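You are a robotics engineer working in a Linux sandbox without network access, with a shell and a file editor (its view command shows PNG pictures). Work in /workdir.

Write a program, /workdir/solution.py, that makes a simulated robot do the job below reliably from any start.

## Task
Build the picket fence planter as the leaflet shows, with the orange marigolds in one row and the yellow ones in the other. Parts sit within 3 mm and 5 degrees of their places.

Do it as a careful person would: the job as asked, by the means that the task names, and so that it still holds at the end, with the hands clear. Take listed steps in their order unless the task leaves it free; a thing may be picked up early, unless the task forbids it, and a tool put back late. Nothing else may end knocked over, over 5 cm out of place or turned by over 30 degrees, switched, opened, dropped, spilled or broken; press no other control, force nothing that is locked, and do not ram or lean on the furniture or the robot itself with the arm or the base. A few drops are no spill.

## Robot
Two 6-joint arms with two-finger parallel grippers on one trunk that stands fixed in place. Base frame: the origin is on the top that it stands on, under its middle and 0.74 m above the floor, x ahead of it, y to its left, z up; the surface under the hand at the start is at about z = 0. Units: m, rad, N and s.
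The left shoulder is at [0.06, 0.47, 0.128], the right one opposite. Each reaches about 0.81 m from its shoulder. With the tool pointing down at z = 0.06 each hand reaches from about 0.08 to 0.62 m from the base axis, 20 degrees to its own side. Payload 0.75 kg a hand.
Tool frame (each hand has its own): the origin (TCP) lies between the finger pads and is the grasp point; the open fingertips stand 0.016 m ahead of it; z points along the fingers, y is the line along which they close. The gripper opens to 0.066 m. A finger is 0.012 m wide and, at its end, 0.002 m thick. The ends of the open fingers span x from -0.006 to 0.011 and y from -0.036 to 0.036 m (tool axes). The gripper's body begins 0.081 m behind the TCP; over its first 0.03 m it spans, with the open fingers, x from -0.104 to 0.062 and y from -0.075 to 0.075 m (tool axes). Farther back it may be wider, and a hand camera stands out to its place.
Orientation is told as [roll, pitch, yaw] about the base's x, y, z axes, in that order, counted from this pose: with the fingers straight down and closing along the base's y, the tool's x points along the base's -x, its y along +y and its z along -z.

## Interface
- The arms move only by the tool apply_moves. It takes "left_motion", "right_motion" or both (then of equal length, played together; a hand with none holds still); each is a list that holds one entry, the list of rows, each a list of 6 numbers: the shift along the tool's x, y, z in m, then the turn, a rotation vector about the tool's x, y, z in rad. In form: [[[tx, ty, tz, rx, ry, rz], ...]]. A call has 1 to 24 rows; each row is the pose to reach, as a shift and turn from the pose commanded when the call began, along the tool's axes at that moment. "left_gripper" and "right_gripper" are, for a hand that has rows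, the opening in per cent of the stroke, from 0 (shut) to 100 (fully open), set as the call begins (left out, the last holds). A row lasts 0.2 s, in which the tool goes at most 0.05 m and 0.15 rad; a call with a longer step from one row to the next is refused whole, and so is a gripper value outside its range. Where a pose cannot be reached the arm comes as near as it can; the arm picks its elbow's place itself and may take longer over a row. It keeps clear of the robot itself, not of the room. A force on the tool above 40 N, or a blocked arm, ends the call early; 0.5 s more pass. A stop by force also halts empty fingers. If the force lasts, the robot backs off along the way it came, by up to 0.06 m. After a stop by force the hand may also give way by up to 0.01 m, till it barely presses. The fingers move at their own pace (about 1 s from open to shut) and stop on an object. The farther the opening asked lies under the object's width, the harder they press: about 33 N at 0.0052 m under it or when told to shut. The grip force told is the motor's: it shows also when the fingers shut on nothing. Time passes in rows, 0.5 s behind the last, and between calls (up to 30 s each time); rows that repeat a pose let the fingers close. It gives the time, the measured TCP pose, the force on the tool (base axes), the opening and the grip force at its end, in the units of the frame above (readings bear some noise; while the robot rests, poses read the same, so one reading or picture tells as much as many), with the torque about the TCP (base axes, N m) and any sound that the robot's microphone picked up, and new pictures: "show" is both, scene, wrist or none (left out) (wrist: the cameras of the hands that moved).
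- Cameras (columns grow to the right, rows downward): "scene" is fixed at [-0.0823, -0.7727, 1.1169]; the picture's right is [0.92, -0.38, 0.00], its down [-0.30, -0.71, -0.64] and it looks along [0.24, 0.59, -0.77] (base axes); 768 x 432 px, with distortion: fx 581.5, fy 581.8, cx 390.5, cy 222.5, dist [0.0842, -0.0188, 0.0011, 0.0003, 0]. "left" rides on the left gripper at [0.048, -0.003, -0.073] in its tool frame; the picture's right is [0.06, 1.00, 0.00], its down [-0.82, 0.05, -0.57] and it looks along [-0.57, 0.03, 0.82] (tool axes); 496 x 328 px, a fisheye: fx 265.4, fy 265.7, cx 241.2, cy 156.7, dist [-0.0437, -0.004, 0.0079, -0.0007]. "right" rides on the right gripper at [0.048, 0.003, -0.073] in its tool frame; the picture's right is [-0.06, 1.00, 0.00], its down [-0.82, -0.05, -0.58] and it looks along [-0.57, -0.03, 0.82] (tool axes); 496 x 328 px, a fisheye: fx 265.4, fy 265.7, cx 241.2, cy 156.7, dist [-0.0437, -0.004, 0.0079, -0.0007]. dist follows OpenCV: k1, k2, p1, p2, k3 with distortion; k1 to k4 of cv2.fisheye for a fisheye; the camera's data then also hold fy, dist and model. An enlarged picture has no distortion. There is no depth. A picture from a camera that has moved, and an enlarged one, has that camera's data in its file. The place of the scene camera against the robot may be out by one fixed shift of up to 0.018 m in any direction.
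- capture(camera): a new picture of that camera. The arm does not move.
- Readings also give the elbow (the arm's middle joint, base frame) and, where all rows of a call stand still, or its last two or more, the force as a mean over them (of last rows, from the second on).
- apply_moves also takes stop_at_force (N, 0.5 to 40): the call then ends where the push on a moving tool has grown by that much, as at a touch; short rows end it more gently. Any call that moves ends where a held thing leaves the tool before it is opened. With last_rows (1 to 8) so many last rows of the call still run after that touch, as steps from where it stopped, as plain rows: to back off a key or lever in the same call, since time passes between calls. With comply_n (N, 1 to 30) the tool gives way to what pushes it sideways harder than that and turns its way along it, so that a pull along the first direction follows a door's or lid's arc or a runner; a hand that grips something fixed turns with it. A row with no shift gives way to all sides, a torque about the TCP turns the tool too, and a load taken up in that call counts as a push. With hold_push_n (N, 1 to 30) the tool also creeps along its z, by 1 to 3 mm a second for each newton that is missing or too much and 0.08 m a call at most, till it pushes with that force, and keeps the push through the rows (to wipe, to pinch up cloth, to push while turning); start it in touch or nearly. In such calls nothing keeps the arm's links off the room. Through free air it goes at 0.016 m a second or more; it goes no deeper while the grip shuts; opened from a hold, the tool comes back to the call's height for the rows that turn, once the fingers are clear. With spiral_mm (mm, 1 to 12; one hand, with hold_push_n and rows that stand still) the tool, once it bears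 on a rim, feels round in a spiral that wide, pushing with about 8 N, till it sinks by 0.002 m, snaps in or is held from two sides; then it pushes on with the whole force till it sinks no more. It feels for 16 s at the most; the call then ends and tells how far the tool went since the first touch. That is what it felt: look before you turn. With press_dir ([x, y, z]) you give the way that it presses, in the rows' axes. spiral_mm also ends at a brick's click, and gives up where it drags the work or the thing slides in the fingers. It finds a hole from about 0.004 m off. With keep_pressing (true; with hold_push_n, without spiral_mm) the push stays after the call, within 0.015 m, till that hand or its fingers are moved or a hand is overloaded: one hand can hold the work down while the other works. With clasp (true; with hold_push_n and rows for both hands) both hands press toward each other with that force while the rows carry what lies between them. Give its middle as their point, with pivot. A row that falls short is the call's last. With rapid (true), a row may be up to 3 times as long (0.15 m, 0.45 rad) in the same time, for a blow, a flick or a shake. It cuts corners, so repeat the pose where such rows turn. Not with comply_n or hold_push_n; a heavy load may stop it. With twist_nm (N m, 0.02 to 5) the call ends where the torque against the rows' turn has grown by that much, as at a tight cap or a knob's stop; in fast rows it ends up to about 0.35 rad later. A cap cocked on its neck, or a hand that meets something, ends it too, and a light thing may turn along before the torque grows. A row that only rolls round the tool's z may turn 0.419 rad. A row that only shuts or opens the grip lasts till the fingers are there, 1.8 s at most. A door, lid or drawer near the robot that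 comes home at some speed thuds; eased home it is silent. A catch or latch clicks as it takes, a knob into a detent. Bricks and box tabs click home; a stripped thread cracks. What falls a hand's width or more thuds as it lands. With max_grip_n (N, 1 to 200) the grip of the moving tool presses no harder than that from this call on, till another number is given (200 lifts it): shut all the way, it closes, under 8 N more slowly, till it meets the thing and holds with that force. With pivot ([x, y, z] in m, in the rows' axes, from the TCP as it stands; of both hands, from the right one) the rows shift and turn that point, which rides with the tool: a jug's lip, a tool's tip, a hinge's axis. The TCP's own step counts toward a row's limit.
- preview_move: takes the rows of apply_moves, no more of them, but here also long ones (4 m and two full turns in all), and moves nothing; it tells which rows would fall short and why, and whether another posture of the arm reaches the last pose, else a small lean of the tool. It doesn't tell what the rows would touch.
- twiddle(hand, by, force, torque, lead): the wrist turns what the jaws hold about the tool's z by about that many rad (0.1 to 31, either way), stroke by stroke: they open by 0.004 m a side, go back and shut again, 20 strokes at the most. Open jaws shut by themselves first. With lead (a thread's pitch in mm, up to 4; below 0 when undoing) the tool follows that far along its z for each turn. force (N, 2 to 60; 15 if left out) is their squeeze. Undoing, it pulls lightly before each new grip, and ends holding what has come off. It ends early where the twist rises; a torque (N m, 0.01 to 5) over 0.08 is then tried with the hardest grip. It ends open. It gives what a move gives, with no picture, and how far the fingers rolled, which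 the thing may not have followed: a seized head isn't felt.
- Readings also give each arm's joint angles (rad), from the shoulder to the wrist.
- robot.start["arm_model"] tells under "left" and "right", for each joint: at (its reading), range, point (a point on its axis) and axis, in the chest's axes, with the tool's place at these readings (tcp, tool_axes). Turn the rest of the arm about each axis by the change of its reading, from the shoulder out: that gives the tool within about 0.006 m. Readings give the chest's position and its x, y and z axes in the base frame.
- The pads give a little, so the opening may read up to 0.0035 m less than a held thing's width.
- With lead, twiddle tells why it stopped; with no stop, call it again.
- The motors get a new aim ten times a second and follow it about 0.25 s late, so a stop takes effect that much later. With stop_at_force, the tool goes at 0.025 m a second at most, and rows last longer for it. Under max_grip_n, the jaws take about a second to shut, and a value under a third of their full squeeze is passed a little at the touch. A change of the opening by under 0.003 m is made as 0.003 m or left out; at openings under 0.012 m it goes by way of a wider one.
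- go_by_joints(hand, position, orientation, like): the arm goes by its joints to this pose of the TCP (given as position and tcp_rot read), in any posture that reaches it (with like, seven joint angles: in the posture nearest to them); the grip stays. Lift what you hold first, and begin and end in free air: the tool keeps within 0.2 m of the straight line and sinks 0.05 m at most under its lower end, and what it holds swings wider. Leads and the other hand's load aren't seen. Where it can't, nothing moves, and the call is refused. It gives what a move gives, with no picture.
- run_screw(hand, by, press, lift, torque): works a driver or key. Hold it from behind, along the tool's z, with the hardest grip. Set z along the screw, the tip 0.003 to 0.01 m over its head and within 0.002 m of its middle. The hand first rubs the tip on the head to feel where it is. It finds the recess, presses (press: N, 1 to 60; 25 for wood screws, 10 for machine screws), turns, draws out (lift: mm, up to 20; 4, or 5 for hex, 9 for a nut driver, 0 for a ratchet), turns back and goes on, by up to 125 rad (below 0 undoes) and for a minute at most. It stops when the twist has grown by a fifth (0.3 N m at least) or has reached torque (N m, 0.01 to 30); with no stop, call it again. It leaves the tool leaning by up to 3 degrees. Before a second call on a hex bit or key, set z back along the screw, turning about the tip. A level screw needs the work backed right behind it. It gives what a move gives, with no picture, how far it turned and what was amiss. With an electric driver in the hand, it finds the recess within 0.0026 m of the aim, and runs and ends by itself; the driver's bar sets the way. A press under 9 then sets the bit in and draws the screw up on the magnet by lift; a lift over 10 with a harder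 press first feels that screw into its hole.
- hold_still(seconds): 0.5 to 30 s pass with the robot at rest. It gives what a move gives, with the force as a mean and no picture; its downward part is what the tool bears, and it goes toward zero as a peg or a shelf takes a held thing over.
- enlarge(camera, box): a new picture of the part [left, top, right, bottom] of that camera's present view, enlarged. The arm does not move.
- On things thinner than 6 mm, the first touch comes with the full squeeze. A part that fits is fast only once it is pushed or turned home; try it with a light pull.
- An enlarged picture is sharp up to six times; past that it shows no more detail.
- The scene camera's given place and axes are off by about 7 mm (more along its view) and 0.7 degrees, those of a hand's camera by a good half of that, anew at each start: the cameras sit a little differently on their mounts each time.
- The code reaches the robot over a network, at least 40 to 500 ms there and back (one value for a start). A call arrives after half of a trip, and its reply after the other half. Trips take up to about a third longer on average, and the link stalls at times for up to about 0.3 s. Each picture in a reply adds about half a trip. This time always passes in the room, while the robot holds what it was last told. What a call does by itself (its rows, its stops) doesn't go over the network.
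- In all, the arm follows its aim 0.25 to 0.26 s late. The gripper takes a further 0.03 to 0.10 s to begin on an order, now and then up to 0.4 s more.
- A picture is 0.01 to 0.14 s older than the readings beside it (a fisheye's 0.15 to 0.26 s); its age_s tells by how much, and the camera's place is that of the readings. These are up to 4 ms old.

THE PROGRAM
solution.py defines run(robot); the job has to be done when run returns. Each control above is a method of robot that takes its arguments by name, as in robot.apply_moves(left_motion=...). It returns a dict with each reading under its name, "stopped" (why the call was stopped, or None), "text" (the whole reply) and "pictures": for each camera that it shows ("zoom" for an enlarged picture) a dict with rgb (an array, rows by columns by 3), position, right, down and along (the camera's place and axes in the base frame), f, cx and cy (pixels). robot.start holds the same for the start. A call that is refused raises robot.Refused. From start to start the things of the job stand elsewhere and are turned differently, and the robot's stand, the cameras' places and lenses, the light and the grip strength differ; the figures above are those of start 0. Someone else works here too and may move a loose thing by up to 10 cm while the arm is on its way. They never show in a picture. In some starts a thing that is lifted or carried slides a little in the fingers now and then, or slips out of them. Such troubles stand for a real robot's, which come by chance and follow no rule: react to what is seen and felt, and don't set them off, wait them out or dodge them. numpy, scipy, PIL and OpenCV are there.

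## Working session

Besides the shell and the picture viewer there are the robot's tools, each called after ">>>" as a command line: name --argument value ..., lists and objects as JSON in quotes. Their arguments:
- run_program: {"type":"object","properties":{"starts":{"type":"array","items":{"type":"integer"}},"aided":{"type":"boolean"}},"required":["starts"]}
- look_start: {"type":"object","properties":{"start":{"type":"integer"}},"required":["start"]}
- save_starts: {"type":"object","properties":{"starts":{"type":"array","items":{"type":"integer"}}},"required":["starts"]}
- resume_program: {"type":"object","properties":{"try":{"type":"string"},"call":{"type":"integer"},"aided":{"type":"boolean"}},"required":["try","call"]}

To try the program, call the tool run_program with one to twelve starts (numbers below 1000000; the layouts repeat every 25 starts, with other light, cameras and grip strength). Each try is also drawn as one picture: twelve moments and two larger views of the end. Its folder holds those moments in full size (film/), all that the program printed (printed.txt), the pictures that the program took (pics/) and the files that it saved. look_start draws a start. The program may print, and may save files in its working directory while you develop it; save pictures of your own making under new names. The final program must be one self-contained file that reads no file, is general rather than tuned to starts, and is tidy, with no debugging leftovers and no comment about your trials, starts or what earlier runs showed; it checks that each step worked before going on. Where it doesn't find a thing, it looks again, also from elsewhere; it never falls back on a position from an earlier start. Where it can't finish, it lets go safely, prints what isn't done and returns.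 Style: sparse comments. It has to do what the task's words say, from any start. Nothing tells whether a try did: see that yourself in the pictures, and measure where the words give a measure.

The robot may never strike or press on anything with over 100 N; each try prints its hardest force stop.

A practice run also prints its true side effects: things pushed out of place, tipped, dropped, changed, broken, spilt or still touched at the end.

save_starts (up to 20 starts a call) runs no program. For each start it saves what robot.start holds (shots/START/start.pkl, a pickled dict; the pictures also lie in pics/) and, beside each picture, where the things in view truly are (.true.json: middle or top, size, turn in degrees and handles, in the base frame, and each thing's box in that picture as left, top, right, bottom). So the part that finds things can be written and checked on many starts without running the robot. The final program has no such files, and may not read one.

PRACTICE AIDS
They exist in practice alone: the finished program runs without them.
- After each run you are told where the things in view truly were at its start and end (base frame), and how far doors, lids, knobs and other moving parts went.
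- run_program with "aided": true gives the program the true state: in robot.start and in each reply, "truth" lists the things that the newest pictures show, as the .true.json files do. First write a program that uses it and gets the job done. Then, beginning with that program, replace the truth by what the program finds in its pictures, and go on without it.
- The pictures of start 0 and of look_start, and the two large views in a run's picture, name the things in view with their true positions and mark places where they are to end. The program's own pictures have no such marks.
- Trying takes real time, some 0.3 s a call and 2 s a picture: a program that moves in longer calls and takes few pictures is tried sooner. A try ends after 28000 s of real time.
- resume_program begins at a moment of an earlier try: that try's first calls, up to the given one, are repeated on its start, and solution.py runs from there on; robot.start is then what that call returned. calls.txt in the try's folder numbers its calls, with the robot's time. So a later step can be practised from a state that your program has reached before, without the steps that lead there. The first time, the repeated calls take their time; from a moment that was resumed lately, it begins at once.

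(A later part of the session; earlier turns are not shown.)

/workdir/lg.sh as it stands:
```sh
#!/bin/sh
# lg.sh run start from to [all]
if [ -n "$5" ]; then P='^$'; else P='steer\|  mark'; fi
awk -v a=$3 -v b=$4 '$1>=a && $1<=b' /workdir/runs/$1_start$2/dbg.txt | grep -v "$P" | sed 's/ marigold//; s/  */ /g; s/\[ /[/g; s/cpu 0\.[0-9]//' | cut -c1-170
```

>>> run_program --starts '[89,75,76,77,78,79,80,84,87,88,98,99]'

```text
start 89: the program ran to its end; ended at 1801 s after 850 calls; force stops 0; side effects: none; picture: runs/022_start89/film.png
truly, at the start (base frame, m): planter base middle [0.404, -0.039, 0.035], turned -153.0 degrees; stem block middle [0.203, -0.006, 0.018], turned -90.0 degrees; long fence panel middle [0.387, 0.292, 0.043], turned -103.0 degrees; long fence panel middle [0.442, 0.28, 0.043], turned -103.0 degrees; short fence panel middle [0.352, -0.304, 0.043], turned -85.0 degrees; short fence panel middle [0.407, -0.299, 0.043], turned -85.0 degrees; plastic marigold middle [0.097, -0.151, 0.011], turned -80.0 degrees; plastic marigold middle [0.27, 0.188, 0.01], turned 131.0 degrees; plastic marigold middle [0.408, 0.151, 0.011], turned 38.0 degrees; plastic marigold middle [0.221, -0.337, 0.01], turned -44.0 degrees; plastic marigold middle [0.128, -0.278, 0.012], turned -102.0 degrees; plastic marigold middle [0.376, -0.18, 0.011], turned -103.0 degrees; flower stand middle [0.295, -0.215, 0.02], turned 0.0 degrees; flower stand middle [0.311, 0.111, 0.02], turned 0.0 degrees; short panel holder middle [0.379, -0.301, 0.01], turned -85.0 degrees; long panel holder middle [0.415, 0.286, 0.01], turned -103.0 degrees
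truly, at the end (base frame, m): planter base middle [0.403, -0.037, 0.035], turned -153.0 degrees; stem block middle [0.403, -0.036, 0.03], turned -153.0 degrees; long fence panel middle [0.384, 0.0, 0.047], turned -153.0 degrees; long fence panel middle [0.422, -0.074, 0.047], turned -153.0 degrees; short fence panel middle [0.48, 0.003, 0.047], turned 117.0 degrees; short fence panel middle [0.326, -0.076, 0.047], turned 117.0 degrees; plastic marigold middle [0.409, -0.016, 0.067], turned 73.0 degrees; plastic marigold middle [0.357, -0.077, 0.082], turned 18.0 degrees; plastic marigold middle [0.45, 0.008, 0.067], turned 148.0 degrees; plastic marigold middle [0.401, -0.054, 0.082], turned -172.0 degrees; plastic marigold middle [0.364, -0.038, 0.067], turned 79.0 degrees; plastic marigold middle [0.444, -0.038, 0.082], turned 99.0 degrees; short panel holder middle [0.382, -0.301, 0.01], turned -85.0 degrees; long panel holder middle [0.418, 0.285, 0.01], turned -103.0 degrees; flower stand middle [0.295, -0.215, 0.02], turned 0.0 degrees; stock carton middle [0.67, -0.57, 0.055], turned -93.0 degrees

start 75: the program ran to its end; ended at 1294 s after 725 calls; force stops 0; side effects: none; picture: runs/022_start75/film.png
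truly, at the start (base frame, m): planter base middle [0.284, -0.042, 0.035], turned -86.0 degrees; stem block middle [0.423, -0.112, 0.018], turned -125.0 degrees; long fence panel middle [0.17, 0.284, 0.043], turned -78.0 degrees; long fence panel middle [0.225, 0.295, 0.043], turned -78.0 degrees; short fence panel middle [0.302, -0.362, 0.043], turned -99.0 degrees; short fence panel middle [0.357, -0.371, 0.043], turned -99.0 degrees; plastic marigold middle [0.435, 0.203, 0.012], turned -24.0 degrees; plastic marigold middle [0.333, 0.331, 0.01], turned 48.0 degrees; plastic marigold middle [0.425, -0.005, 0.011], turned 156.0 degrees; plastic marigold middle [0.157, -0.287, 0.011], turned -119.0 degrees; plastic marigold middle [0.103, -0.039, 0.011], turned -169.0 degrees; plastic marigold middle [0.402, -0.249, 0.01], turned 142.0 degrees; flower stand middle [0.245, -0.215, 0.02], turned 0.0 degrees; flower stand middle [0.245, 0.115, 0.02], turned 0.0 degrees; long panel holder middle [0.197, 0.29, 0.01], turned -78.0 degrees; leaflet middle [0.605, -0.053, 0.133], turned -90.0 degrees
truly, at the end (base frame, m): planter base middle [0.291, -0.03, 0.035], turned -85.0 degrees; stem block middle [0.292, -0.029, 0.03], turned 95.0 degrees; long fence panel middle [0.249, -0.033, 0.047], turned -85.0 degrees; long fence panel middle [0.333, -0.027, 0.047], turned -85.0 degrees; short fence panel middle [0.299, -0.117, 0.047], turned -175.0 degrees; short fence panel middle [0.283, 0.057, 0.047], turned 5.0 degrees; plastic marigold middle [0.271, 0.034, 0.067], turned 6.0 degrees; plastic marigold middle [0.308, 0.013, 0.082], turned -24.0 degrees; plastic marigold middle [0.279, -0.068, 0.067], turned 64.0 degrees; plastic marigold middle [0.312, -0.037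, 0.082], turned 113.0 degrees; plastic marigold middle [0.275, -0.016, 0.067], turned 125.0 degrees; plastic marigold middle [0.312, -0.092, 0.082], turned -162.0 degrees; short panel holder middle [0.332, -0.366, 0.01], turned -100.0 degrees; long panel holder middle [0.199, 0.29, 0.01], turned -78.0 degrees; flower stand middle [0.245, -0.215, 0.02], turned 0.0 degrees; stock carton middle [0.62, -0.57, 0.055], turned -93.0 degrees
Setback: the base is not where it was

start 76: the program ran to its end; ended at 1509 s after 835 calls; force stops 0; side effects: none; picture: runs/022_start76/film.png
truly, at the start (base frame, m): planter base middle [0.454, -0.055, 0.035], turned 44.0 degrees; stem block middle [0.233, -0.079, 0.018], turned -15.0 degrees; long fence panel middle [0.47, 0.277, 0.043], turned -66.0 degrees; long fence panel middle [0.521, 0.299, 0.043], turned -66.0 degrees; short fence panel middle [0.354, -0.359, 0.043], turned -98.0 degrees; short fence panel middle [0.409, -0.366, 0.043], turned -98.0 degrees; plastic marigold middle [0.12, 0.051, 0.011], turned 158.0 degrees; plastic marigold middle [0.251, 0.038, 0.01], turned 67.0 degrees; plastic marigold middle [0.471, 0.111, 0.033], turned -98.0 degrees; plastic marigold middle [0.507, -0.231, 0.01], turned -163.0 degrees; plastic marigold middle [0.516, -0.285, 0.011], turned 23.0 degrees; plastic marigold middle [0.159, -0.212, 0.011], turned 57.0 degrees; flower stand middle [0.345, 0.115, 0.02], turned 0.0 degrees; flower stand middle [0.345, -0.215, 0.02], turned 0.0 degrees; long panel holder middle [0.495, 0.288, 0.01], turned -66.0 degrees; short panel holder middle [0.381, -0.363, 0.01], turned -98.0 degrees
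truly, at the end (base frame, m): planter base middle [0.455, -0.053, 0.035], turned 44.0 degrees; stem block middle [0.455, -0.054, 0.03], turned 44.0 degrees; long fence panel middle [0.484, -0.083, 0.047], turned -136.0 degrees; long fence panel middle [0.426, -0.023, 0.047], turned -136.0 degrees; short fence panel middle [0.392, -0.114, 0.047], turned -46.0 degrees; short fence panel middle [0.517, 0.007, 0.047], turned -46.0 degrees; plastic marigold middle [0.488, 0.0, 0.067], turned -25.0 degrees; plastic marigold middle [0.426, -0.11, 0.082], turned 44.0 degrees; plastic marigold middle [0.418, -0.068, 0.067], turned 26.0 degrees; plastic marigold middle [0.458, -0.071, 0.082], turned -169.0 degrees; plastic marigold middle [0.452, -0.03, 0.067], turned 32.0 degrees; plastic marigold middle [0.494, -0.037, 0.082], turned -163.0 degrees; short panel holder middle [0.381, -0.363, 0.01], turned -98.0 degrees; flower stand middle [0.345, -0.215, 0.02], turned 0.0 degrees; long panel holder middle [0.495, 0.288, 0.01], turned -66.0 degrees; flower stand middle [0.345, 0.115, 0.02], turned 0.0 degrees

start 77: the program ran to its end; ended at 1365 s after 768 calls; force stops 0; side effects: none; picture: runs/022_start77/film.png
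truly, at the start (base frame, m): planter base middle [0.398, -0.065, 0.035], turned 131.0 degrees; stem block middle [0.09, -0.106, 0.018], turned -166.0 degrees; long fence panel middle [0.322, 0.26, 0.043], turned -90.0 degrees; long fence panel middle [0.378, 0.26, 0.043], turned -90.0 degrees; short fence panel middle [0.34, -0.324, 0.043], turned -89.0 degrees; short fence panel middle [0.396, -0.323, 0.043], turned -89.0 degrees; plastic marigold middle [0.145, 0.214, 0.011], turned -11.0 degrees; plastic marigold middle [0.191, 0.013, 0.01], turned -22.0 degrees; plastic marigold middle [0.478, 0.218, 0.011], turned -71.0 degrees; plastic marigold middle [0.274, -0.145, 0.01], turned 154.0 degrees; plastic marigold middle [0.471, -0.433, 0.011], turned -78.0 degrees; plastic marigold middle [0.527, -0.133, 0.01], turned 152.0 degrees; flower stand middle [0.295, 0.115, 0.02], turned 0.0 degrees; flower stand middle [0.295, -0.215, 0.02], turned 0.0 degrees; long panel holder middle [0.35, 0.26, 0.01], turned -90.0 degrees; short panel holder middle [0.368, -0.324, 0.01], turned -89.0 degrees
truly, at the end (base frame, m): planter base middle [0.399, -0.066, 0.035], turned 131.0 degrees; stem block middle [0.399, -0.066, 0.03], turned -50.0 degrees; long fence panel middle [0.367, -0.094, 0.047], turned -49.0 degrees; long fence panel middle [0.43, -0.039, 0.047], turned -49.0 degrees; short fence panel middle [0.342, 0.0, 0.047], turned 41.0 degrees; short fence panel middle [0.457, -0.132, 0.047], turned 41.0 degrees; plastic marigold middle [0.347, -0.03, 0.067], turned 68.0 degrees; plastic marigold middle [0.391, -0.026, 0.082], turned -95.0 degrees; plastic marigold middle [0.38, -0.067, 0.067], turned 98.0 degrees; plastic marigold middle [0.452, -0.105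, 0.082], turned -103.0 degrees; plastic marigold middle [0.412, -0.105, 0.067], turned 99.0 degrees; plastic marigold middle [0.424, -0.064, 0.082], turned -121.0 degrees; short panel holder middle [0.371, -0.324, 0.01], turned -89.0 degrees; long panel holder middle [0.35, 0.26, 0.01], turned -90.0 degrees; flower stand middle [0.295, -0.215, 0.02], turned 0.0 degrees; stock carton middle [0.67, -0.57, 0.055], turned -93.0 degrees

start 78: the program ran to its end; ended at 1725 s after 827 calls; force stops 0; side effects: none; picture: runs/022_start78/film.png
truly, at the start (base frame, m): planter base middle [0.4, -0.05, 0.035], turned -90.0 degrees; stem block middle [0.293, -0.055, 0.018], turned -83.0 degrees; long fence panel middle [0.283, 0.291, 0.043], turned -105.0 degrees; long fence panel middle [0.337, 0.277, 0.043], turned -105.0 degrees; short fence panel middle [0.347, -0.367, 0.043], turned -89.0 degrees; short fence panel middle [0.403, -0.366, 0.043], turned -89.0 degrees; plastic marigold middle [0.19, -0.085, 0.012], turned -53.0 degrees; plastic marigold middle [0.6, 0.205, 0.011], turned -45.0 degrees; plastic marigold middle [0.476, -0.1, 0.018], turned 86.0 degrees; plastic marigold middle [0.237, -0.327, 0.011], turned 170.0 degrees; plastic marigold middle [0.459, -0.344, 0.02], turned 113.0 degrees; plastic marigold middle [0.408, -0.108, 0.023], turned -175.0 degrees; flower stand middle [0.345, 0.115, 0.02], turned 0.0 degrees; flower stand middle [0.371, -0.2, 0.02], turned -5.0 degrees; long panel holder middle [0.31, 0.284, 0.01], turned -105.0 degrees; short panel holder middle [0.375, -0.367, 0.01], turned -89.0 degrees
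truly, at the end (base frame, m): planter base middle [0.402, -0.049, 0.035], turned -90.0 degrees; stem block middle [0.402, -0.049, 0.03], turned -89.0 degrees; long fence panel middle [0.36, -0.05, 0.047], turned -90.0 degrees; long fence panel middle [0.444, -0.049, 0.047], turned -90.0 degrees; short fence panel middle [0.401, 0.038, 0.047], turned -180.0 degrees; short fence panel middle [0.403, -0.137, 0.047], turned 0.0 degrees; plastic marigold middle [0.386, 0.012, 0.067], turned 79.0 degrees; plastic marigold middle [0.416, -0.014, 0.082], turned -18.0 degrees; plastic marigold middle [0.387, -0.086, 0.067], turned 127.0 degrees; plastic marigold middle [0.417, -0.064, 0.082], turned 91.0 degrees; plastic marigold middle [0.382, -0.038, 0.067], turned 121.0 degrees; plastic marigold middle [0.423, -0.114, 0.082], turned -12.0 degrees; short panel holder middle [0.375, -0.367, 0.01], turned -88.0 degrees; long panel holder middle [0.308, 0.285, 0.01], turned -105.0 degrees; flower stand middle [0.371, -0.2, 0.02], turned -5.0 degrees; flower stand middle [0.345, 0.115, 0.02], turned 0.0 degrees

start 79: the program ran to its end; ended at 1210 s after 693 calls; force stops 0; side effects: none; picture: runs/022_start79/film.png
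truly, at the start (base frame, m): planter base middle [0.388, -0.158, 0.035], turned -86.0 degrees; stem block middle [0.239, -0.129, 0.018], turned -107.0 degrees; long fence panel middle [0.336, 0.177, 0.043], turned -126.0 degrees; long fence panel middle [0.381, 0.144, 0.043], turned -126.0 degrees; short fence panel middle [0.456, -0.432, 0.043], turned -79.0 degrees; short fence panel middle [0.511, -0.42, 0.043], turned -79.0 degrees; plastic marigold middle [0.493, 0.048, 0.011], turned 119.0 degrees; plastic marigold middle [0.528, -0.227, 0.011], turned 21.0 degrees; plastic marigold middle [0.548, -0.103, 0.012], turned -163.0 degrees; plastic marigold middle [0.092, -0.221, 0.011], turned -12.0 degrees; plastic marigold middle [0.509, -0.326, 0.011], turned -129.0 degrees; plastic marigold middle [0.241, -0.5, 0.01], turned 69.0 degrees; flower stand middle [0.345, 0.015, 0.02], turned 0.0 degrees; long panel holder middle [0.359, 0.161, 0.01], turned -126.0 degrees; flower stand middle [0.345, -0.315, 0.02], turned 0.0 degrees; short panel holder middle [0.484, -0.426, 0.01], turned -79.0 degrees
truly, at the end (base frame, m): planter base middle [0.39, -0.158, 0.035], turned -86.0 degrees; stem block middle [0.39, -0.159, 0.03], turned 95.0 degrees; long fence panel middle [0.348, -0.162, 0.047], turned -86.0 degrees; long fence panel middle [0.432, -0.155, 0.047], turned -86.0 degrees; short fence panel middle [0.383, -0.072, 0.047], turned -175.0 degrees; short fence panel middle [0.396, -0.245, 0.047], turned 5.0 degrees; plastic marigold middle [0.37, -0.099, 0.067], turned 51.0 degrees; plastic marigold middle [0.402, -0.118, 0.082], turned 94.0 degrees; plastic marigold middle [0.37, -0.147, 0.067], turned 67.0 degrees; plastic marigold middle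 [0.406, -0.172, 0.082], turned 95.0 degrees; plastic marigold middle [0.378, -0.199, 0.067], turned 94.0 degrees; plastic marigold middle [0.416, -0.222, 0.082], turned 61.0 degrees; flower stand middle [0.345, -0.315, 0.02], turned 0.0 degrees; short panel holder middle [0.487, -0.426, 0.01], turned -78.0 degrees; long panel holder middle [0.359, 0.16, 0.01], turned -126.0 degrees

start 80: the program ran to its end; ended at 1769 s after 837 calls; force stops 0; side effects: none; picture: runs/022_start80/film.png
truly, at the start (base frame, m): planter base middle [0.298, -0.054, 0.035], turned -77.0 degrees; stem block middle [0.141, -0.027, 0.018], turned -71.0 degrees; long fence panel middle [0.272, 0.26, 0.043], turned -90.0 degrees; long fence panel middle [0.328, 0.26, 0.043], turned -90.0 degrees; short fence panel middle [0.268, -0.367, 0.043], turned -88.0 degrees; short fence panel middle [0.324, -0.365, 0.043], turned -88.0 degrees; plastic marigold middle [0.205, 0.188, 0.011], turned 152.0 degrees; plastic marigold middle [0.391, 0.169, 0.011], turned 146.0 degrees; plastic marigold middle [0.126, 0.213, 0.011], turned 105.0 degrees; plastic marigold middle [0.449, -0.122, 0.011], turned 6.0 degrees; plastic marigold middle [0.337, -0.451, 0.011], turned 39.0 degrees; plastic marigold middle [0.062, -0.229, 0.01], turned -12.0 degrees; flower stand middle [0.245, -0.215, 0.02], turned 0.0 degrees; flower stand middle [0.245, 0.115, 0.02], turned 0.0 degrees; long panel holder middle [0.3, 0.26, 0.01], turned -90.0 degrees; leaflet middle [0.594, 0.038, 0.133], turned -90.0 degrees
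truly, at the end (base frame, m): planter base middle [0.363, -0.043, 0.035], turned -77.0 degrees; stem block middle [0.363, -0.044, 0.03], turned 103.0 degrees; long fence panel middle [0.404, -0.035, 0.047], turned -77.0 degrees; long fence panel middle [0.322, -0.053, 0.047], turned 103.0 degrees; short fence panel middle [0.344, 0.042, 0.047], turned -167.0 degrees; short fence panel middle [0.382, -0.129, 0.047], turned 13.0 degrees; plastic marigold middle [0.334, 0.012, 0.067], turned 15.0 degrees; plastic marigold middle [0.368, -0.001, 0.082], turned 97.0 degrees; plastic marigold middle [0.345, -0.037, 0.067], turned 103.0 degrees; plastic marigold middle [0.386, -0.054, 0.082], turned 84.0 degrees; plastic marigold middle [0.356, -0.082, 0.067], turned 103.0 degrees; plastic marigold middle [0.391, -0.104, 0.082], turned 104.0 degrees; short panel holder middle [0.302, -0.365, 0.01], turned -88.0 degrees; long panel holder middle [0.299, 0.26, 0.01], turned -90.0 degrees; flower stand middle [0.245, -0.215, 0.02], turned 0.0 degrees; stock carton middle [0.62, -0.57, 0.055], turned -93.0 degrees
Setback: the two cameras do not agree on where the base and the stem block are
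Setback: the short panel does not go in

start 84: the program ran to its end; ended at 1503 s after 821 calls; force stops 0; side effects: none; picture: runs/022_start84/film.png
truly, at the start (base frame, m): planter base middle [0.347, 0.012, 0.035], turned -89.0 degrees; stem block middle [0.223, -0.003, 0.018], turned -71.0 degrees; long fence panel middle [0.411, 0.358, 0.043], turned -114.0 degrees; long fence panel middle [0.462, 0.335, 0.043], turned -114.0 degrees; short fence panel middle [0.444, -0.298, 0.043], turned -89.0 degrees; short fence panel middle [0.5, -0.297, 0.043], turned -89.0 degrees; plastic marigold middle [0.269, 0.169, 0.091], turned 44.0 degrees; plastic marigold middle [0.472, -0.018, 0.011], turned -152.0 degrees; plastic marigold middle [0.225, 0.302, 0.011], turned 80.0 degrees; plastic marigold middle [0.287, -0.364, 0.011], turned 127.0 degrees; plastic marigold middle [0.305, -0.258, 0.011], turned -104.0 degrees; plastic marigold middle [0.476, -0.136, 0.011], turned -165.0 degrees; flower stand middle [0.295, -0.165, 0.02], turned 0.0 degrees; flower stand middle [0.285, 0.171, 0.02], turned 7.0 degrees; short panel holder middle [0.472, -0.298, 0.01], turned -89.0 degrees; leaflet middle [0.637, 0.03, 0.133], turned -87.0 degrees
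truly, at the end (base frame, m): planter base middle [0.342, 0.041, 0.035], turned -96.0 degrees; stem block middle [0.342, 0.04, 0.03], turned -97.0 degrees; long fence panel middle [0.3, 0.045, 0.047], turned 84.0 degrees; long fence panel middle [0.384, 0.036, 0.047], turned 84.0 degrees; short fence panel middle [0.352, 0.127, 0.047], turned -6.0 degrees; short fence panel middle [0.333, -0.046, 0.047], turned -6.0 degrees; plastic marigold middle [0.319, 0.007, 0.067], turned -143.0 degrees; plastic marigold middle [0.361, 0.073, 0.082], turned -23.0 degrees; plastic marigold middle [0.329, 0.056, 0.067], turned 76.0 degrees; plastic marigold middle [0.361, 0.027, 0.082], turned 85.0 degrees; plastic marigold middle [0.334, 0.106, 0.067], turned 96.0 degrees; plastic marigold middle [0.355, -0.027, 0.082], turned -124.0 degrees; long panel holder middle [0.438, 0.345, 0.01], turned -114.0 degrees; short panel holder middle [0.472, -0.298, 0.01], turned -89.0 degrees; flower stand middle [0.295, -0.165, 0.02], turned 0.0 degrees; flower stand middle [0.285, 0.172, 0.02], turned 7.0 degrees
Setback: the long panel is not seen in the hand
Setback: the long panel does not go in

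start 87: the program ran to its end; ended at 1326 s after 821 calls; force stops 0; side effects: none; picture: runs/022_start87/film.png
truly, at the start (base frame, m): planter base middle [0.4, -0.15, 0.035], turned -90.0 degrees; stem block middle [0.28, -0.136, 0.018], turned -92.0 degrees; long fence panel middle [0.424, 0.2, 0.043], turned -85.0 degrees; long fence panel middle [0.48, 0.205, 0.043], turned -85.0 degrees; short fence panel middle [0.308, -0.468, 0.043], turned -96.0 degrees; short fence panel middle [0.364, -0.474, 0.043], turned -96.0 degrees; plastic marigold middle [0.227, 0.095, 0.012], turned 116.0 degrees; plastic marigold middle [0.498, -0.1, 0.016], turned 67.0 degrees; plastic marigold middle [0.514, 0.015, 0.011], turned 70.0 degrees; plastic marigold middle [0.147, -0.181, 0.011], turned -157.0 degrees; plastic marigold middle [0.533, -0.427, 0.011], turned 89.0 degrees; plastic marigold middle [0.372, -0.265, 0.01], turned 108.0 degrees; flower stand middle [0.337, -0.318, 0.02], turned -1.0 degrees; flower stand middle [0.345, 0.015, 0.02], turned 0.0 degrees; long panel holder middle [0.452, 0.203, 0.01], turned -85.0 degrees; short panel holder middle [0.336, -0.471, 0.01], turned -96.0 degrees
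truly, at the end (base frame, m): planter base middle [0.401, -0.149, 0.035], turned -90.0 degrees; stem block middle [0.401, -0.149, 0.03], turned 91.0 degrees; long fence panel middle [0.444, -0.148, 0.047], turned -90.0 degrees; long fence panel middle [0.36, -0.149, 0.047], turned -90.0 degrees; short fence panel middle [0.401, -0.235, 0.047], turned -180.0 degrees; short fence panel middle [0.401, -0.061, 0.047], turned -180.0 degrees; plastic marigold middle [0.385, -0.089, 0.067], turned 0.0 degrees; plastic marigold middle [0.416, -0.164, 0.082], turned 153.0 degrees; plastic marigold middle [0.386, -0.138, 0.067], turned 50.0 degrees; plastic marigold middle [0.422, -0.214, 0.082], turned 61.0 degrees; plastic marigold middle [0.386, -0.189, 0.067], turned 73.0 degrees; plastic marigold middle [0.42, -0.109, 0.082], turned 99.0 degrees; short panel holder middle [0.338, -0.471, 0.01], turned -96.0 degrees; flower stand middle [0.337, -0.318, 0.02], turned -1.0 degrees; long panel holder middle [0.451, 0.203, 0.01], turned -85.0 degrees
Setback: the orange marigold is not where it was

start 88: the program ran to its end; ended at 1422 s after 786 calls; force stops 0; side effects: none; picture: runs/022_start88/film.png
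truly, at the start (base frame, m): planter base middle [0.313, -0.065, 0.035], turned -90.0 degrees; stem block middle [0.191, -0.032, 0.018], turned -101.0 degrees; long fence panel middle [0.28, 0.258, 0.043], turned -90.0 degrees; long fence panel middle [0.336, 0.259, 0.043], turned -90.0 degrees; short fence panel middle [0.212, -0.307, 0.043], turned -107.0 degrees; short fence panel middle [0.265, -0.323, 0.043], turned -107.0 degrees; plastic marigold middle [0.435, 0.152, 0.011], turned -140.0 degrees; plastic marigold middle [0.172, 0.326, 0.011], turned 7.0 degrees; plastic marigold middle [0.033, 0.11, 0.011], turned 83.0 degrees; plastic marigold middle [0.171, -0.159, 0.01], turned -51.0 degrees; plastic marigold middle [0.098, -0.092, 0.011], turned 172.0 degrees; plastic marigold middle [0.407, -0.087, 0.018], turned 109.0 degrees; long panel holder middle [0.308, 0.259, 0.01], turned -90.0 degrees; flower stand middle [0.245, 0.115, 0.02], turned 0.0 degrees; flower stand middle [0.245, -0.215, 0.02], turned 0.0 degrees; short panel holder middle [0.239, -0.315, 0.01], turned -107.0 degrees
truly, at the end (base frame, m): planter base middle [0.316, -0.067, 0.035], turned -90.0 degrees; stem block middle [0.315, -0.067, 0.03], turned 90.0 degrees; long fence panel middle [0.357, -0.067, 0.047], turned 90.0 degrees; long fence panel middle [0.273, -0.067, 0.047], turned 90.0 degrees; short fence panel middle [0.316, -0.154, 0.047], turned -180.0 degrees; short fence panel middle [0.316, 0.021, 0.047], turned 180.0 degrees; plastic marigold middle [0.298, -0.006, 0.067], turned -41.0 degrees; plastic marigold middle [0.335, -0.076, 0.082], turned 67.0 degrees; plastic marigold middle [0.299, -0.105, 0.067], turned 42.0 degrees; plastic marigold middle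 [0.335, -0.027, 0.082], turned 56.0 degrees; plastic marigold middle [0.296, -0.055, 0.067], turned 103.0 degrees; plastic marigold middle [0.33, -0.132, 0.082], turned -102.0 degrees; short panel holder middle [0.239, -0.315, 0.01], turned -107.0 degrees; long panel holder middle [0.31, 0.258, 0.01], turned -89.0 degrees; flower stand middle [0.245, -0.215, 0.02], turned 0.0 degrees; stock carton middle [0.62, -0.57, 0.055], turned -93.0 degrees

start 98: the program ran to its end; ended at 1376 s after 809 calls; force stops 0; side effects: none; picture: runs/022_start98/film.png
truly, at the start (base frame, m): planter base middle [0.438, -0.046, 0.035], turned 179.0 degrees; stem block middle [0.215, -0.068, 0.018], turned -21.0 degrees; long fence panel middle [0.403, 0.334, 0.043], turned -51.0 degrees; long fence panel middle [0.447, 0.369, 0.043], turned -51.0 degrees; short fence panel middle [0.234, -0.269, 0.043], turned -97.0 degrees; short fence panel middle [0.29, -0.276, 0.043], turned -97.0 degrees; plastic marigold middle [0.279, 0.062, 0.011], turned -60.0 degrees; plastic marigold middle [0.184, 0.274, 0.011], turned -129.0 degrees; plastic marigold middle [0.251, 0.17, 0.051], turned 56.0 degrees; plastic marigold middle [0.442, -0.189, 0.01], turned -172.0 degrees; plastic marigold middle [0.435, -0.258, 0.011], turned -10.0 degrees; plastic marigold middle [0.435, -0.406, 0.011], turned -45.0 degrees; flower stand middle [0.295, -0.165, 0.02], turned 0.0 degrees; flower stand middle [0.306, 0.172, 0.02], turned -3.0 degrees; short panel holder middle [0.262, -0.273, 0.01], turned -97.0 degrees; long panel holder middle [0.425, 0.351, 0.01], turned -51.0 degrees
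truly, at the end (base frame, m): planter base middle [0.446, -0.042, 0.035], turned 179.0 degrees; stem block middle [0.446, -0.042, 0.03], turned 0.0 degrees; long fence panel middle [0.445, -0.084, 0.047], turned 179.0 degrees; long fence panel middle [0.446, 0.0, 0.047], turned 179.0 degrees; short fence panel middle [0.359, -0.04, 0.047], turned -91.0 degrees; short fence panel middle [0.533, -0.043, 0.047], turned -91.0 degrees; plastic marigold middle [0.385, -0.057, 0.067], turned 70.0 degrees; plastic marigold middle [0.507, -0.027, 0.082], turned -1.0 degrees; plastic marigold middle [0.435, -0.059, 0.067], turned 16.0 degrees; plastic marigold middle [0.46, -0.027, 0.082], turned 91.0 degrees; plastic marigold middle [0.481, -0.057, 0.067], turned 180.0 degrees; plastic marigold middle [0.411, -0.021, 0.082], turned 105.0 degrees; long panel holder middle [0.424, 0.351, 0.01], turned -51.0 degrees; short panel holder middle [0.26, -0.273, 0.01], turned -96.0 degrees; flower stand middle [0.306, 0.172, 0.02], turned -3.0 degrees; flower stand middle [0.295, -0.165, 0.02], turned 0.0 degrees

start 99: the program ran to its end; ended at 1430 s after 755 calls; force stops 0; side effects: none; picture: runs/022_start99/film.png
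truly, at the start (base frame, m): planter base middle [0.329, -0.146, 0.035], turned 134.0 degrees; stem block middle [0.164, -0.139, 0.018], turned -82.0 degrees; long fence panel middle [0.341, 0.184, 0.043], turned -58.0 degrees; long fence panel middle [0.389, 0.214, 0.043], turned -58.0 degrees; short fence panel middle [0.218, -0.419, 0.043], turned -102.0 degrees; short fence panel middle [0.272, -0.431, 0.043], turned -102.0 degrees; plastic marigold middle [0.198, 0.247, 0.011], turned -129.0 degrees; plastic marigold middle [0.381, 0.091, 0.018], turned -36.0 degrees; plastic marigold middle [0.132, 0.118, 0.012], turned 150.0 degrees; plastic marigold middle [0.054, -0.166, 0.011], turned -14.0 degrees; plastic marigold middle [0.481, -0.457, 0.011], turned -108.0 degrees; plastic marigold middle [0.052, -0.263, 0.011], turned 152.0 degrees; long panel holder middle [0.365, 0.199, 0.01], turned -58.0 degrees; flower stand middle [0.245, -0.315, 0.02], turned 0.0 degrees; flower stand middle [0.245, 0.015, 0.02], turned 0.0 degrees; leaflet middle [0.565, -0.152, 0.133], turned -87.0 degrees
truly, at the end (base frame, m): planter base middle [0.33, -0.148, 0.035], turned 134.0 degrees; stem block middle [0.331, -0.148, 0.03], turned 134.0 degrees; long fence panel middle [0.3, -0.178, 0.047], turned -46.0 degrees; long fence panel middle [0.36, -0.119, 0.047], turned -46.0 degrees; short fence panel middle [0.392, -0.21, 0.047], turned -136.0 degrees; short fence panel middle [0.27, -0.085, 0.047], turned -135.0 degrees; plastic marigold middle [0.31, -0.149, 0.067], turned 62.0 degrees; plastic marigold middle [0.321, -0.109, 0.082], turned 98.0 degrees; plastic marigold middle [0.347, -0.188, 0.067], turned -174.0 degrees; plastic marigold middle [0.383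, -0.182, 0.082], turned 134.0 degrees; plastic marigold middle [0.278, -0.115, 0.067], turned 101.0 degrees; plastic marigold middle [0.351, -0.148, 0.082], turned 169.0 degrees; short panel holder middle [0.249, -0.426, 0.01], turned -102.0 degrees; flower stand middle [0.245, -0.315, 0.02], turned 0.0 degrees; long panel holder middle [0.366, 0.2, 0.01], turned -58.0 degrees; stock carton middle [0.62, -0.67, 0.055], turned -93.0 degrees
```

```bash
cd /workdir; cp -r src old/src4; ls runs/022_start84 | grep -v fit | head -20; ls dev | tr '\n' ' '; for s in 75 80 84 87 89; do echo "== $s"; grep -n "TROUBLE\|hand_over\|set_down\|!!" runs/022_start$s/dbg.txt | cut -c1-170; done
```

```text
calls.txt
dbg.txt
end.pkl
film
film.png
log.pkl
pics
printed.txt
solution.py
state.pkl
tr174.pkl
tr219.pkl
_resume.py an4.py cal.pkl cal1.py cal2.py cal3.py cal4.py cams.pkl cov.py ctl.py e1.py e2.py e3.py e4.py e5.py ed.py explib.py feas.py fing.py fing2.py fit1.py fv.py geo.py geofit.py hooks.py lay.py lib.py mont.py prof.py prof2.py rf.py rs.py sq.py st.py stop_short.py sv1.py sv2.py t1.py t40.py t64.py tab.py tf.py tf2.py tj.py x1.py == 75
249: 566 c320 TROUBLE the base is not where it was ['insert', 'check', 'watch']
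== 80
23: 205 c83 TROUBLE the two cameras do not agree on where the base and the stem block are ['run', 'build', 'recover', '_c', 'calibrate']
316: 985 c454 TROUBLE the short panel does not go in ['build', 'advance', 'deliver', 'insert']
== 84
119: 340 c174 TROUBLE the long panel is not seen in the hand ['advance', 'deliver', 'insert', 'measure_load']
160: 412 c219 TROUBLE the long panel does not go in ['build', 'advance', 'deliver', 'insert']
332: 775 c412 hand_over right cost 2.56 tip[ 0.  0. 44.] z[ 0.26  0.   -0.97] x[-1.   0.  -0.3] w7
== 87
65: 230 c118 set_down ->  cpu 0.2
95: 281 c153 set_down ->  cpu 0.4
475: 937 c576 TROUBLE the orange marigold is not where it was ['build', 'advance', 'fetch', 'pick_up', 'locate']
== 89
65: 279 c118 set_down ->  cpu 0.3
190: 605 c261 hand_over left cost 2.91 tip[-9.  0. 44.] z[ 0.5   0.   -0.87] x[-0.9  0.  -0.5] w7
312: 922 c404 hand_over right cost 2.75 tip[ 0.  0. 52.] z[ 0.5   0.   -0.87] x[-0.9  0.  -0.5] w7
639:1653 c776 hand_over left cost 4.91 tip[ 3.  0. 92.] z[ 0.57  0.   -0.82] x[-0.8  0.  -0.6] w30
```

View /workdir/runs/022_start89/film.png

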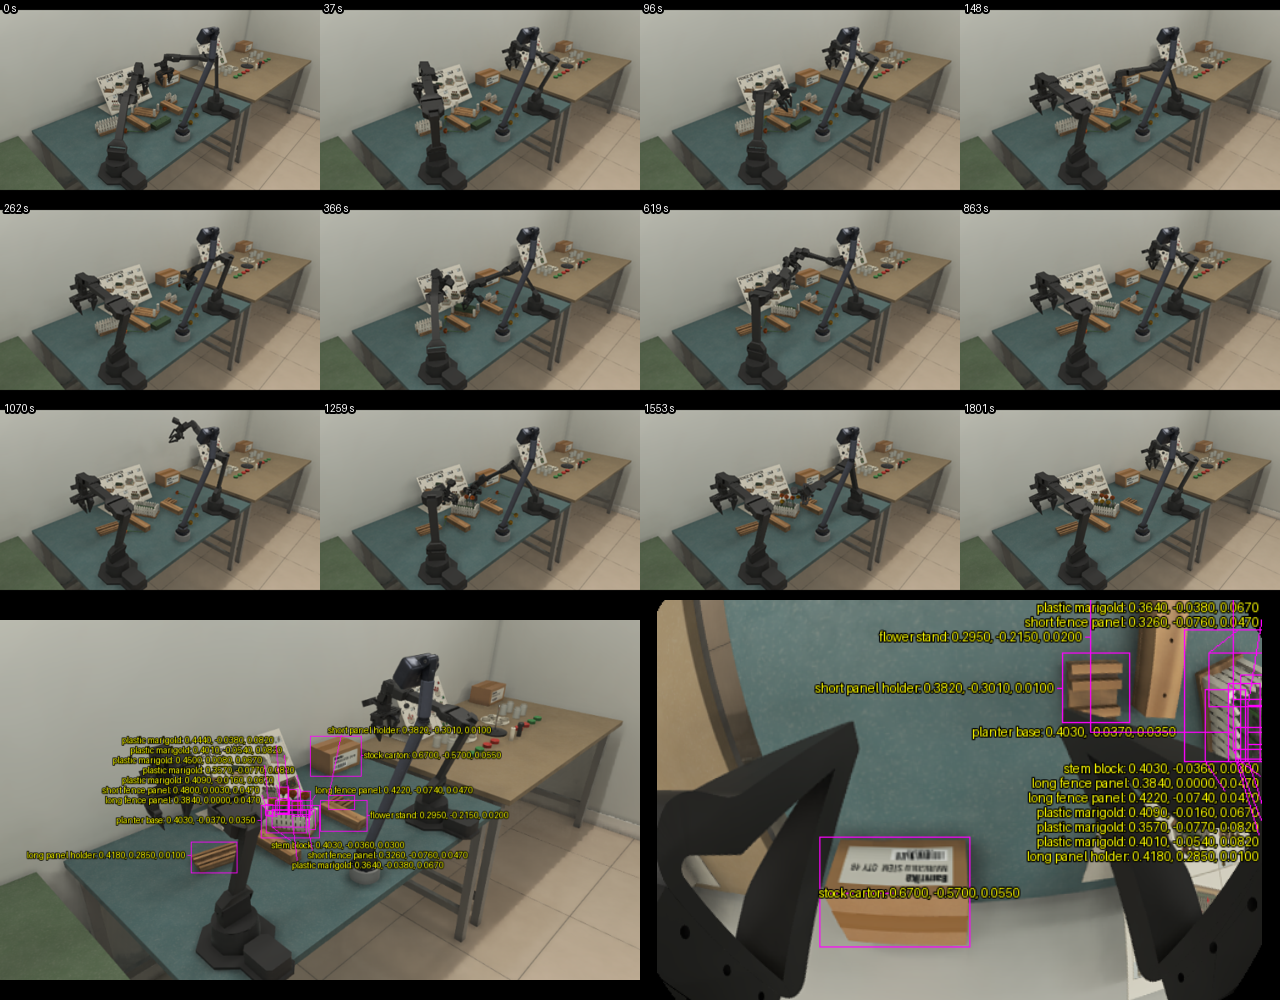

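```bash
cd /workdir; echo 75; ./lg.sh 022 75 505 640 all | sed 's/\] \[.*\] \[\(.*\)\] \[.*\]$/] w[\1]/' | cut -c1-130 | head -70
```

```text
75
 510 c280 steer settle z 87.0 [-0.4 -0.6 2. ] w[13. -7.]
 510 c281 steer settle z 87.0 [0. 0.1 1.5] w[11. -8.]
 512 c282 jaws -> left gap 65.9 
 517 c284 mark base sh 0.65 n 716 [0.1 1.1 0.6 5.2 -0.3 4.5] 
 522 c286 mark base sh 0.63 n 666 [0. -1.2 0.5 1.6 -0.4 -6.2] 
 522 c286 measure_load short panel OK sh 0.63 n 507 last 0.67/247 tries 2 [-0.2 0.8 -0. 2.4 6. -10.2] fit018.jpg
 523 c287 steer glide z 83.0 [-0.4 0.1 0.9] w[10. 8.]
 524 c288 steer glide z 77.0 [0.1 0. 0.9] w[9. 5.]
 524 c289 mark base sh 0.65 n 638 [-0.1 0. 0.2 0.5 -1.1 0.6] 
 524 c289 measure_load short panel OK sh 0.61 n 793 last 0.65/246 tries 8 [0.1 0.3 0.3 1.6 -3.3 -2.2] fit019.jpg
 526 c290 steer settle z 73.0 [0. 0.4 0.3] w[13. 8.]
 527 c291 steer settle z 71.0 [-0.3 1.2 -0.2] w[8. 9.]
 528 c292 steer settle z 71.0 [-0.1 0.8 -0.5] w[-5. 1.]
 529 c293 steer settle z 71.0 [0.4 0.5 -0.5] w[-3. -4.]
 530 c294 steer insert z 68.0 [0.5 0.2 1.2] w[8. 3.]
 531 c295 steer insert z 64.0 [0.1 0. -0.1] w[9. 9.]
 532 c296 steer insert z 56.0 [-0.7 -0.1 -0.3] w[12. 9.]
 532 c297 steer insert z 48.0 [0.4 -0.6 0.5] w[16. 10.]
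 534 c298 steer insert z 40.0 [0.7 -0.3 0.2] w[15. 7.]
 534 c299 steer insert z 32.0 [0.6 0.1 1.3] w[16. 8.]
 536 c300 steer insert z 24.0 [0.4 1. 1.9] w[13. 9.]
 537 c301 steer insert z 16.0 [0.7 0.9 0.1] w[12. 7.]
 538 c302 steer insert z 11.0 [0.5 1.3 4.6] w[83. 36.]
 538 c303 steer insert z 11.0 [0.7 1.4 4.6] w[75. 29.]
 540 c304 steer insert z 7.0 [2.5 3.8 8.5] w[61. 17.]
 540 c305 steer insert z 1.0 [4.9 6.2 13.8] w[102. 38.]
 542 c306 steer insert z -7.0 [7.8 9.2 19.1] w[106. 40.]
 544 c308 jaws -> right gap 15.2 
 545 c309 steer glide z 69.6 [5.8 8.5 11.3] w[-21. -11.]
 546 c310 steer glide z 79.5 [5. 6.4 8.3] w[-20. 5.]
 547 c311 steer glide z 89.5 [3. 4.8 1.9] w[-22. -11.]
 548 c312 steer glide z 99.5 [2. 3.3 3.9] w[-24. -10.]
 549 c313 steer glide z 109.4 [-0.1 2.8 1.5] w[-18. -9.]
 552 c315 mark base sh 0.26 n 437 [2.8 8.4 -1. 5.6 -7.6 28.1] fit020.jpg
 558 c317 mark base sh 0.36 n 548 [-6.5 6.6 3. 11.2 -6.6 26.4] fit021.jpg
 566 c320 mark base sh 0.22 n 680 [-2.2 7.4 0. -5.7 -14.9 -6.7] fit022.jpg
 566 c320 TROUBLE the base is not where it was ['insert', 'check', 'watch']
 566 c320 search ['stem block', 'base', 'long panel', 'long panel', 'short panel']
 572 c322 jaws -> right gap 65.5 
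 591 c330 find -> base sh [0.48] (array([291., -31., 0.]), array([0., 0., 1.])) cpu 2.0
 591 c330 pick -> right short panel cost 0.29 tip[0. 0. 44.] z[-0.26 0. -0.97] x[-1. 0. 0.3] w7 at [357. -372. 8.] cpu 1.7
 606 c334 locate short panel OK sh 0.75 n 454 last 0.79/204 tries 2 [-0.3 -1.4 0.5 -2.7 -0.2 -14.8] fit023.jpg
 606 c334 pick -> right short panel cost 0.30 tip[0. 0. 44.] z[0.26 0. -0.97] x[1. 0. 0.3] w7 at [358. -373. 8.] cpu 1.4
 611 c336 locate short panel OK sh 0.72 n 549 last 0.73/96 tries 2 [-0. -0.1 -0. -4.1 0.5 1.4] fit024.jpg
 613 c337 jaws -> right gap 20.4 
 615 c338 steer settle z 81.5 [-1.5 1. 2.4] w[8. 9.]
 615 c339 steer settle z 81.5 [-0.5 0.9 0.5] w[11. -7.]
 616 c340 steer glide z 74.2 [-0.2 -0.9 0.6] w[11. 8.]
 617 c341 steer glide z 67.0 [0.1 -0.1 0.9] w[12. 7.]
 618 c342 steer glide z 59.7 [0.6 0.3 -0.7] w[8. 8.]
 619 c343 steer glide z 52.5 [0. -0.1 -0.8] w[12. 8.]
 622 c345 jaws -> right gap 5.9 
 623 c346 steer glide z 18.5 [1.9 0.7 1.2] w[-20. -8.]
 624 c347 steer glide z 28.5 [1. 0.2 1.9] w[-24. -10.]
 625 c348 steer glide z 38.5 [0.7 -0.1 0.1] w[-21. -10.]
 626 c349 steer glide z 48.5 [-0.5 -0.7 -0.9] w[-20. -10.]
 627 c350 steer glide z 58.5 [-0.8 -1. -0.8] w[-20. -10.]
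 627 c350 insert right cost 0.23 stop -1 at [-87. 0. 12.]
 633 c352 steer settle z 87.0 [-0.3 -0.7 0.8] w[12. 0.]
 639 c354 mark base sh 0.71 n 485 [-0.1 -0.1 -0.3 -0.7 0.9 -0.9] 
```

```bash
cd /workdir && echo 84; ./lg.sh 022 84 300 500 all | sed 's/\] \[.*\] \[\(.*\)\] \[.*\]$/] w[\1]/' | cut -c1-130 | grep -v "steer glide" | head -70; echo 80;  ./lg.sh 022 80 955 1010 all | sed 's/\] \[.*\] \[\(.*\)\] \[.*\]$/] w[\1]/' | cut -c1-130 | grep -v "steer glide"
```

```text
84
 305 c158 jaws -> left gap 5.8 
 310 c163 insert left cost 0.00 stop -1 at [0. -42. 12.]
 324 c167 mark base sh 0.68 n 721 [0. -0. -0.4 -0.3 -3.2 -1.6] 
 335 c170 mark base sh 0.69 n 843 [0.8 -0.5 0.3 -1.1 1.5 0.7] 
 335 c170 measure_load long panel OK sh 0.55 n 899 last 0.68/407 tries 20 [19. 0.5 -16.9 4.2 -7.6 -0.8] fit008.jpg
 340 c174 mark base sh 0.72 n 736 [-9.3 -1.7 0.2 -0.9 0.4 -18.5] 
 340 c174 measure_load long panel BAD sh 0.29 n 1422 last 0.63/439 tries 8 [2.5 2.1 0.6 -0. -5.2 14.7] fit009.jpg
 340 c174 TROUBLE the long panel is not seen in the hand ['advance', 'deliver', 'insert', 'measure_load']
 342 c175 jaws -> left gap 5.8 
 345 c177 insert left cost 0.00 stop -1 at [0. -42. 12.]
 352 c180 steer settle z 87.0 [-0.2 -0.9 -5. ] w[-25. 2.]
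 353 c181 steer settle z 87.0 [-0.5 0.6 -3. ] w[-27. 4.]
 359 c183 mark base sh 0.35 n 722 [2.6 -3.6 -0.1 2.1 1.8 -51.3] fit010.jpg
 369 c186 mark base sh 0.36 n 866 [-9. 1.7 1.8 -3. 2.6 0.2] fit011.jpg
 377 c189 mark base sh 0.76 n 602 [-12.4 -2.9 -0.5 -2.4 -0.9 -53.2] 
 383 c191 mark base sh 0.67 n 725 [-0.7 -0. 0.4 -3.1 0.3 2. ] 
 383 c191 measure_load long panel OK sh 0.54 n 890 last 0.62/521 tries 20 [6.7 -0.3 3.5 3.3 -111.8 1.2] fit012.jpg
 388 c194 mark base sh 0.67 n 726 [-0.2 -0. 0.5 -1.8 0.4 0.9] 
 388 c194 measure_load long panel OK sh 0.55 n 1407 last 0.60/521 tries 8 [0.2 0.2 -0.1 -0. 1.8 3.4] fit013.jpg
 390 c195 steer settle z 73.0 [-1.4 -0. -0.7] w[-5. 5.]
 391 c196 steer settle z 73.0 [-0.5 -0.1 -0.9] w[-7. 4.]
 392 c197 steer settle z 73.0 [-0.1 -0.6 -1.2] w[-1. -4.]
 392 c198 steer settle z 73.0 [0.4 -0.5 -1. ] w[-7. -5.]
 393 c199 steer settle z 73.0 [1.2 -0.1 -0.5] w[-3. -4.]
 394 c200 steer settle z 73.0 [0.9 0.1 1.2] w[2. -8.]
 395 c201 steer settle z 73.0 [-0.1 0.9 1.1] w[4. 7.]
 396 c202 steer settle z 73.0 [0.1 0.8 0.6] w[-5. 3.]
 397 c203 steer settle z 73.0 [-0.2 0.5 0.6] w[-2. 4.]
 398 c204 steer settle z 73.0 [0.2 -0. 0.5] w[-5. 3.]
 398 c205 steer settle z 71.0 [0.6 -0.6 -1.1] w[4. 11.]
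 399 c206 steer settle z 71.0 [0.4 -0.7 -1.1] w[-10. -2.]
 400 c207 steer settle z 71.0 [0.4 -1. -0.9] w[-5. -7.]
 401 c208 steer insert z 68.0 [-0.5 -1.1 0.3] w[16. 16.]
 402 c209 steer insert z 64.0 [-0.2 -2.4 2.2] w[17. 16.]
 403 c210 steer insert z 56.0 [0.9 -3.3 5.3] w[17. 17.]
 404 c211 steer insert z 48.0 [1.2 -3.3 6.8] w[19. 15.]
 405 c212 steer insert z 40.0 [1.7 -4. 9.5] w[30. 18.]
 406 c213 steer insert z 32.0 [1.9 -5.9 13.1] w[32. 23.]
 407 c214 steer insert z 24.0 [3. -6.6 21.4] w[77. 37.]
 408 c215 steer insert z 16.0 [6.1 -7.4 29.4] w[106. 44.]
 412 c219 TROUBLE the long panel does not go in ['build', 'advance', 'deliver', 'insert']
 413 c220 jaws -> left gap 5.8 
 416 c223 insert left cost 0.00 stop -1 at [0. -42. 12.]
 426 c227 steer settle z 87.0 [-0.4 0.1 -1.1] w[13. 6.]
 431 c229 mark base sh 0.73 n 674 [-9.6 -2.4 0. -0.8 -1.7 -44.6] 
 442 c232 mark base sh 0.66 n 733 [0.3 -0.2 0.3 -1.9 0.9 3.2] 
 442 c232 measure_load long panel OK sh 0.76 n 946 last 0.78/483 tries 13 [-46.9 -0.5 2.5 -7.5 444.1 -1.9] fit014.jpg
 447 c234 mark base sh 0.67 n 734 [0.4 0.2 0.6 -1.1 -0.1 -0.2] 
 447 c234 measure_load long panel OK sh 0.75 n 978 last 0.76/532 tries 2 [-0.1 0.3 0.1 2.2 1.5 1.9] fit015.jpg
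 448 c235 steer settle z 73.0 [-1. 0.3 0.1] w[11. 8.]
 449 c236 steer settle z 73.0 [2.4 -0.3 1.6] w[6. -11.]
 450 c237 steer settle z 73.0 [1.3 1.2 -0.6] w[7. 6.]
 451 c238 steer settle z 73.0 [-0.2 0.7 -1.5] w[-3. -10.]
 452 c239 steer settle z 73.0 [-0.7 0.2 -0.4] w[1. -9.]
 453 c240 steer settle z 73.0 [-0.4 0.1 -0.2] w[2. -2.]
 453 c241 steer settle z 73.0 [0.2 -0.5 -0.1] w[-2. 3.]
 454 c242 steer settle z 71.0 [0.7 1. -0.3] w[0. 6.]
 455 c243 steer settle z 71.0 [0.9 -0.6 1.3] w[13. -9.]
 456 c244 steer settle z 71.0 [-0.3 -0. 0.6] w[5. 7.]
 457 c245 steer insert z 68.0 [-0.7 -0.8 0.3] w[13. 8.]
 458 c246 steer insert z 64.0 [0.2 -0.9 2.8] w[25. 9.]
 459 c247 steer insert z 56.0 [0.5 -1.1 3.6] w[14. 7.]
 460 c248 steer insert z 48.0 [0.5 -1.5 2. ] w[14. 7.]
 461 c249 steer insert z 40.0 [0.9 -1. 2.1] w[14. 7.]
 462 c250 steer insert z 32.0 [0.3 -1.6 0.1] w[15. 4.]
 463 c251 steer insert z 24.0 [-0.5 -1. 2.3] w[9. 8.]
 464 c252 steer insert z 16.0 [-0.2 -1.1 0.2] w[9. 6.]
 465 c253 steer insert z 11.0 [-0.1 -1.2 2.2] w[22. 9.]
 467 c255 jaws -> left gap 15.0 
 476 c262 mark base sh 0.65 n 680 [2.2 0.3 0.4 -1.4 0.2 2.5] 
80
 963 c436 mark base sh 0.58 n 636 [-0.7 -0.1 0.3 2. 1.9 0.1] 
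 963 c436 measure_load short panel OK sh 0.67 n 412 last 0.75/166 tries 2 [1.1 0.1 0.9 -2.6 -0.6 -0.1] fit028.jpg
 965 c438 mark base sh 0.57 n 587 [-0.6 -0. -0.3 4.8 4.3 -0.6] 
 965 c438 measure_load short panel OK sh 0.63 n 640 last 0.75/171 tries 2 [-0. 0.2 0.1 0.5 -1.5 -0.5] fit029.jpg
 967 c439 steer settle z 73.0 [-1.1 -0.6 -4.8] w[-24. 3.]
 968 c440 steer settle z 73.0 [-0.2 1.5 -1. ] w[-19. 1.]
 970 c441 steer settle z 73.0 [-0.6 0.7 -0.9] w[-31. 1.]
 971 c442 steer settle z 73.0 [0.4 -0.6 -0.7] w[-14. -9.]
 972 c443 steer settle z 73.0 [0.4 -1.6 -0.5] w[-9. -10.]
 973 c444 steer settle z 73.0 [1.2 0. -0. ] w[11. 5.]
 974 c445 steer settle z 73.0 [0.7 -1.2 0.2] w[2. -7.]
 975 c446 steer settle z 73.0 [0.5 0.1 -0.1] w[9. 7.]
 976 c447 steer settle z 71.0 [0.2 0.2 1.7] w[5. 3.]
 977 c448 steer settle z 71.0 [-0.8 0.1 -1.3] w[5. 7.]
 979 c449 steer settle z 71.0 [0.4 2.7 8.3] w[11. -5.]
 980 c450 steer insert z 68.0 [-0.2 2.5 4.4] w[-2. 6.]
 981 c451 steer insert z 64.0 [0.6 2.5 3.8] w[0. 5.]
 982 c452 steer insert z 56.0 [1.6 3.3 11. ] w[28. 18.]
 985 c454 TROUBLE the short panel does not go in ['build', 'advance', 'deliver', 'insert']
 987 c455 jaws -> right gap 5.9 
 987 c455 insert right cost 0.41 stop -1 at [-87. 0. 12.]
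 994 c458 steer settle z 87.0 [0.8 1.5 3.4] w[13. 7.]
 995 c459 steer settle z 87.0 [0.1 0.5 1.3] w[-11. 1.]
1001 c461 mark base sh 0.64 n 553 [-1.2 0.6 -0.4 -2.6 6.4 -6.5] 
```

```bash
cd /workdir && cat dev/rf.py; cat runs/022_start84/printed.txt | head -5; ls runs/022_start84/refits.pkl; df -h . | tail -1; du -sh runs
```

```text
from lib import *
class PS(Shape):
    def __init__(s,p): s.planes=p
def refits(d):
    out=[];f=open(d+'/refits.pkl','rb')
    while True:
        try: out.append(pickle.load(f))
        except EOFError: return out
KINDS={k.name:k for k in list(globals().values()) if isinstance(k,Kind)}
def sights(d,r,PF=None):
    PF=PF or picfiles(d)
    return [Sight(View(loadpic(PF[i]),cast),cam,[(PS(p),T,g) for p,T,g in B]) for i,cast,cam,B in r['S']]
Setback: the long panel is not seen in the hand
Setback: the long panel does not go in
runs/022_start84/refits.pkl
/dev/vda        252G  4.7G   77G   6% /
3.1G	runs
```

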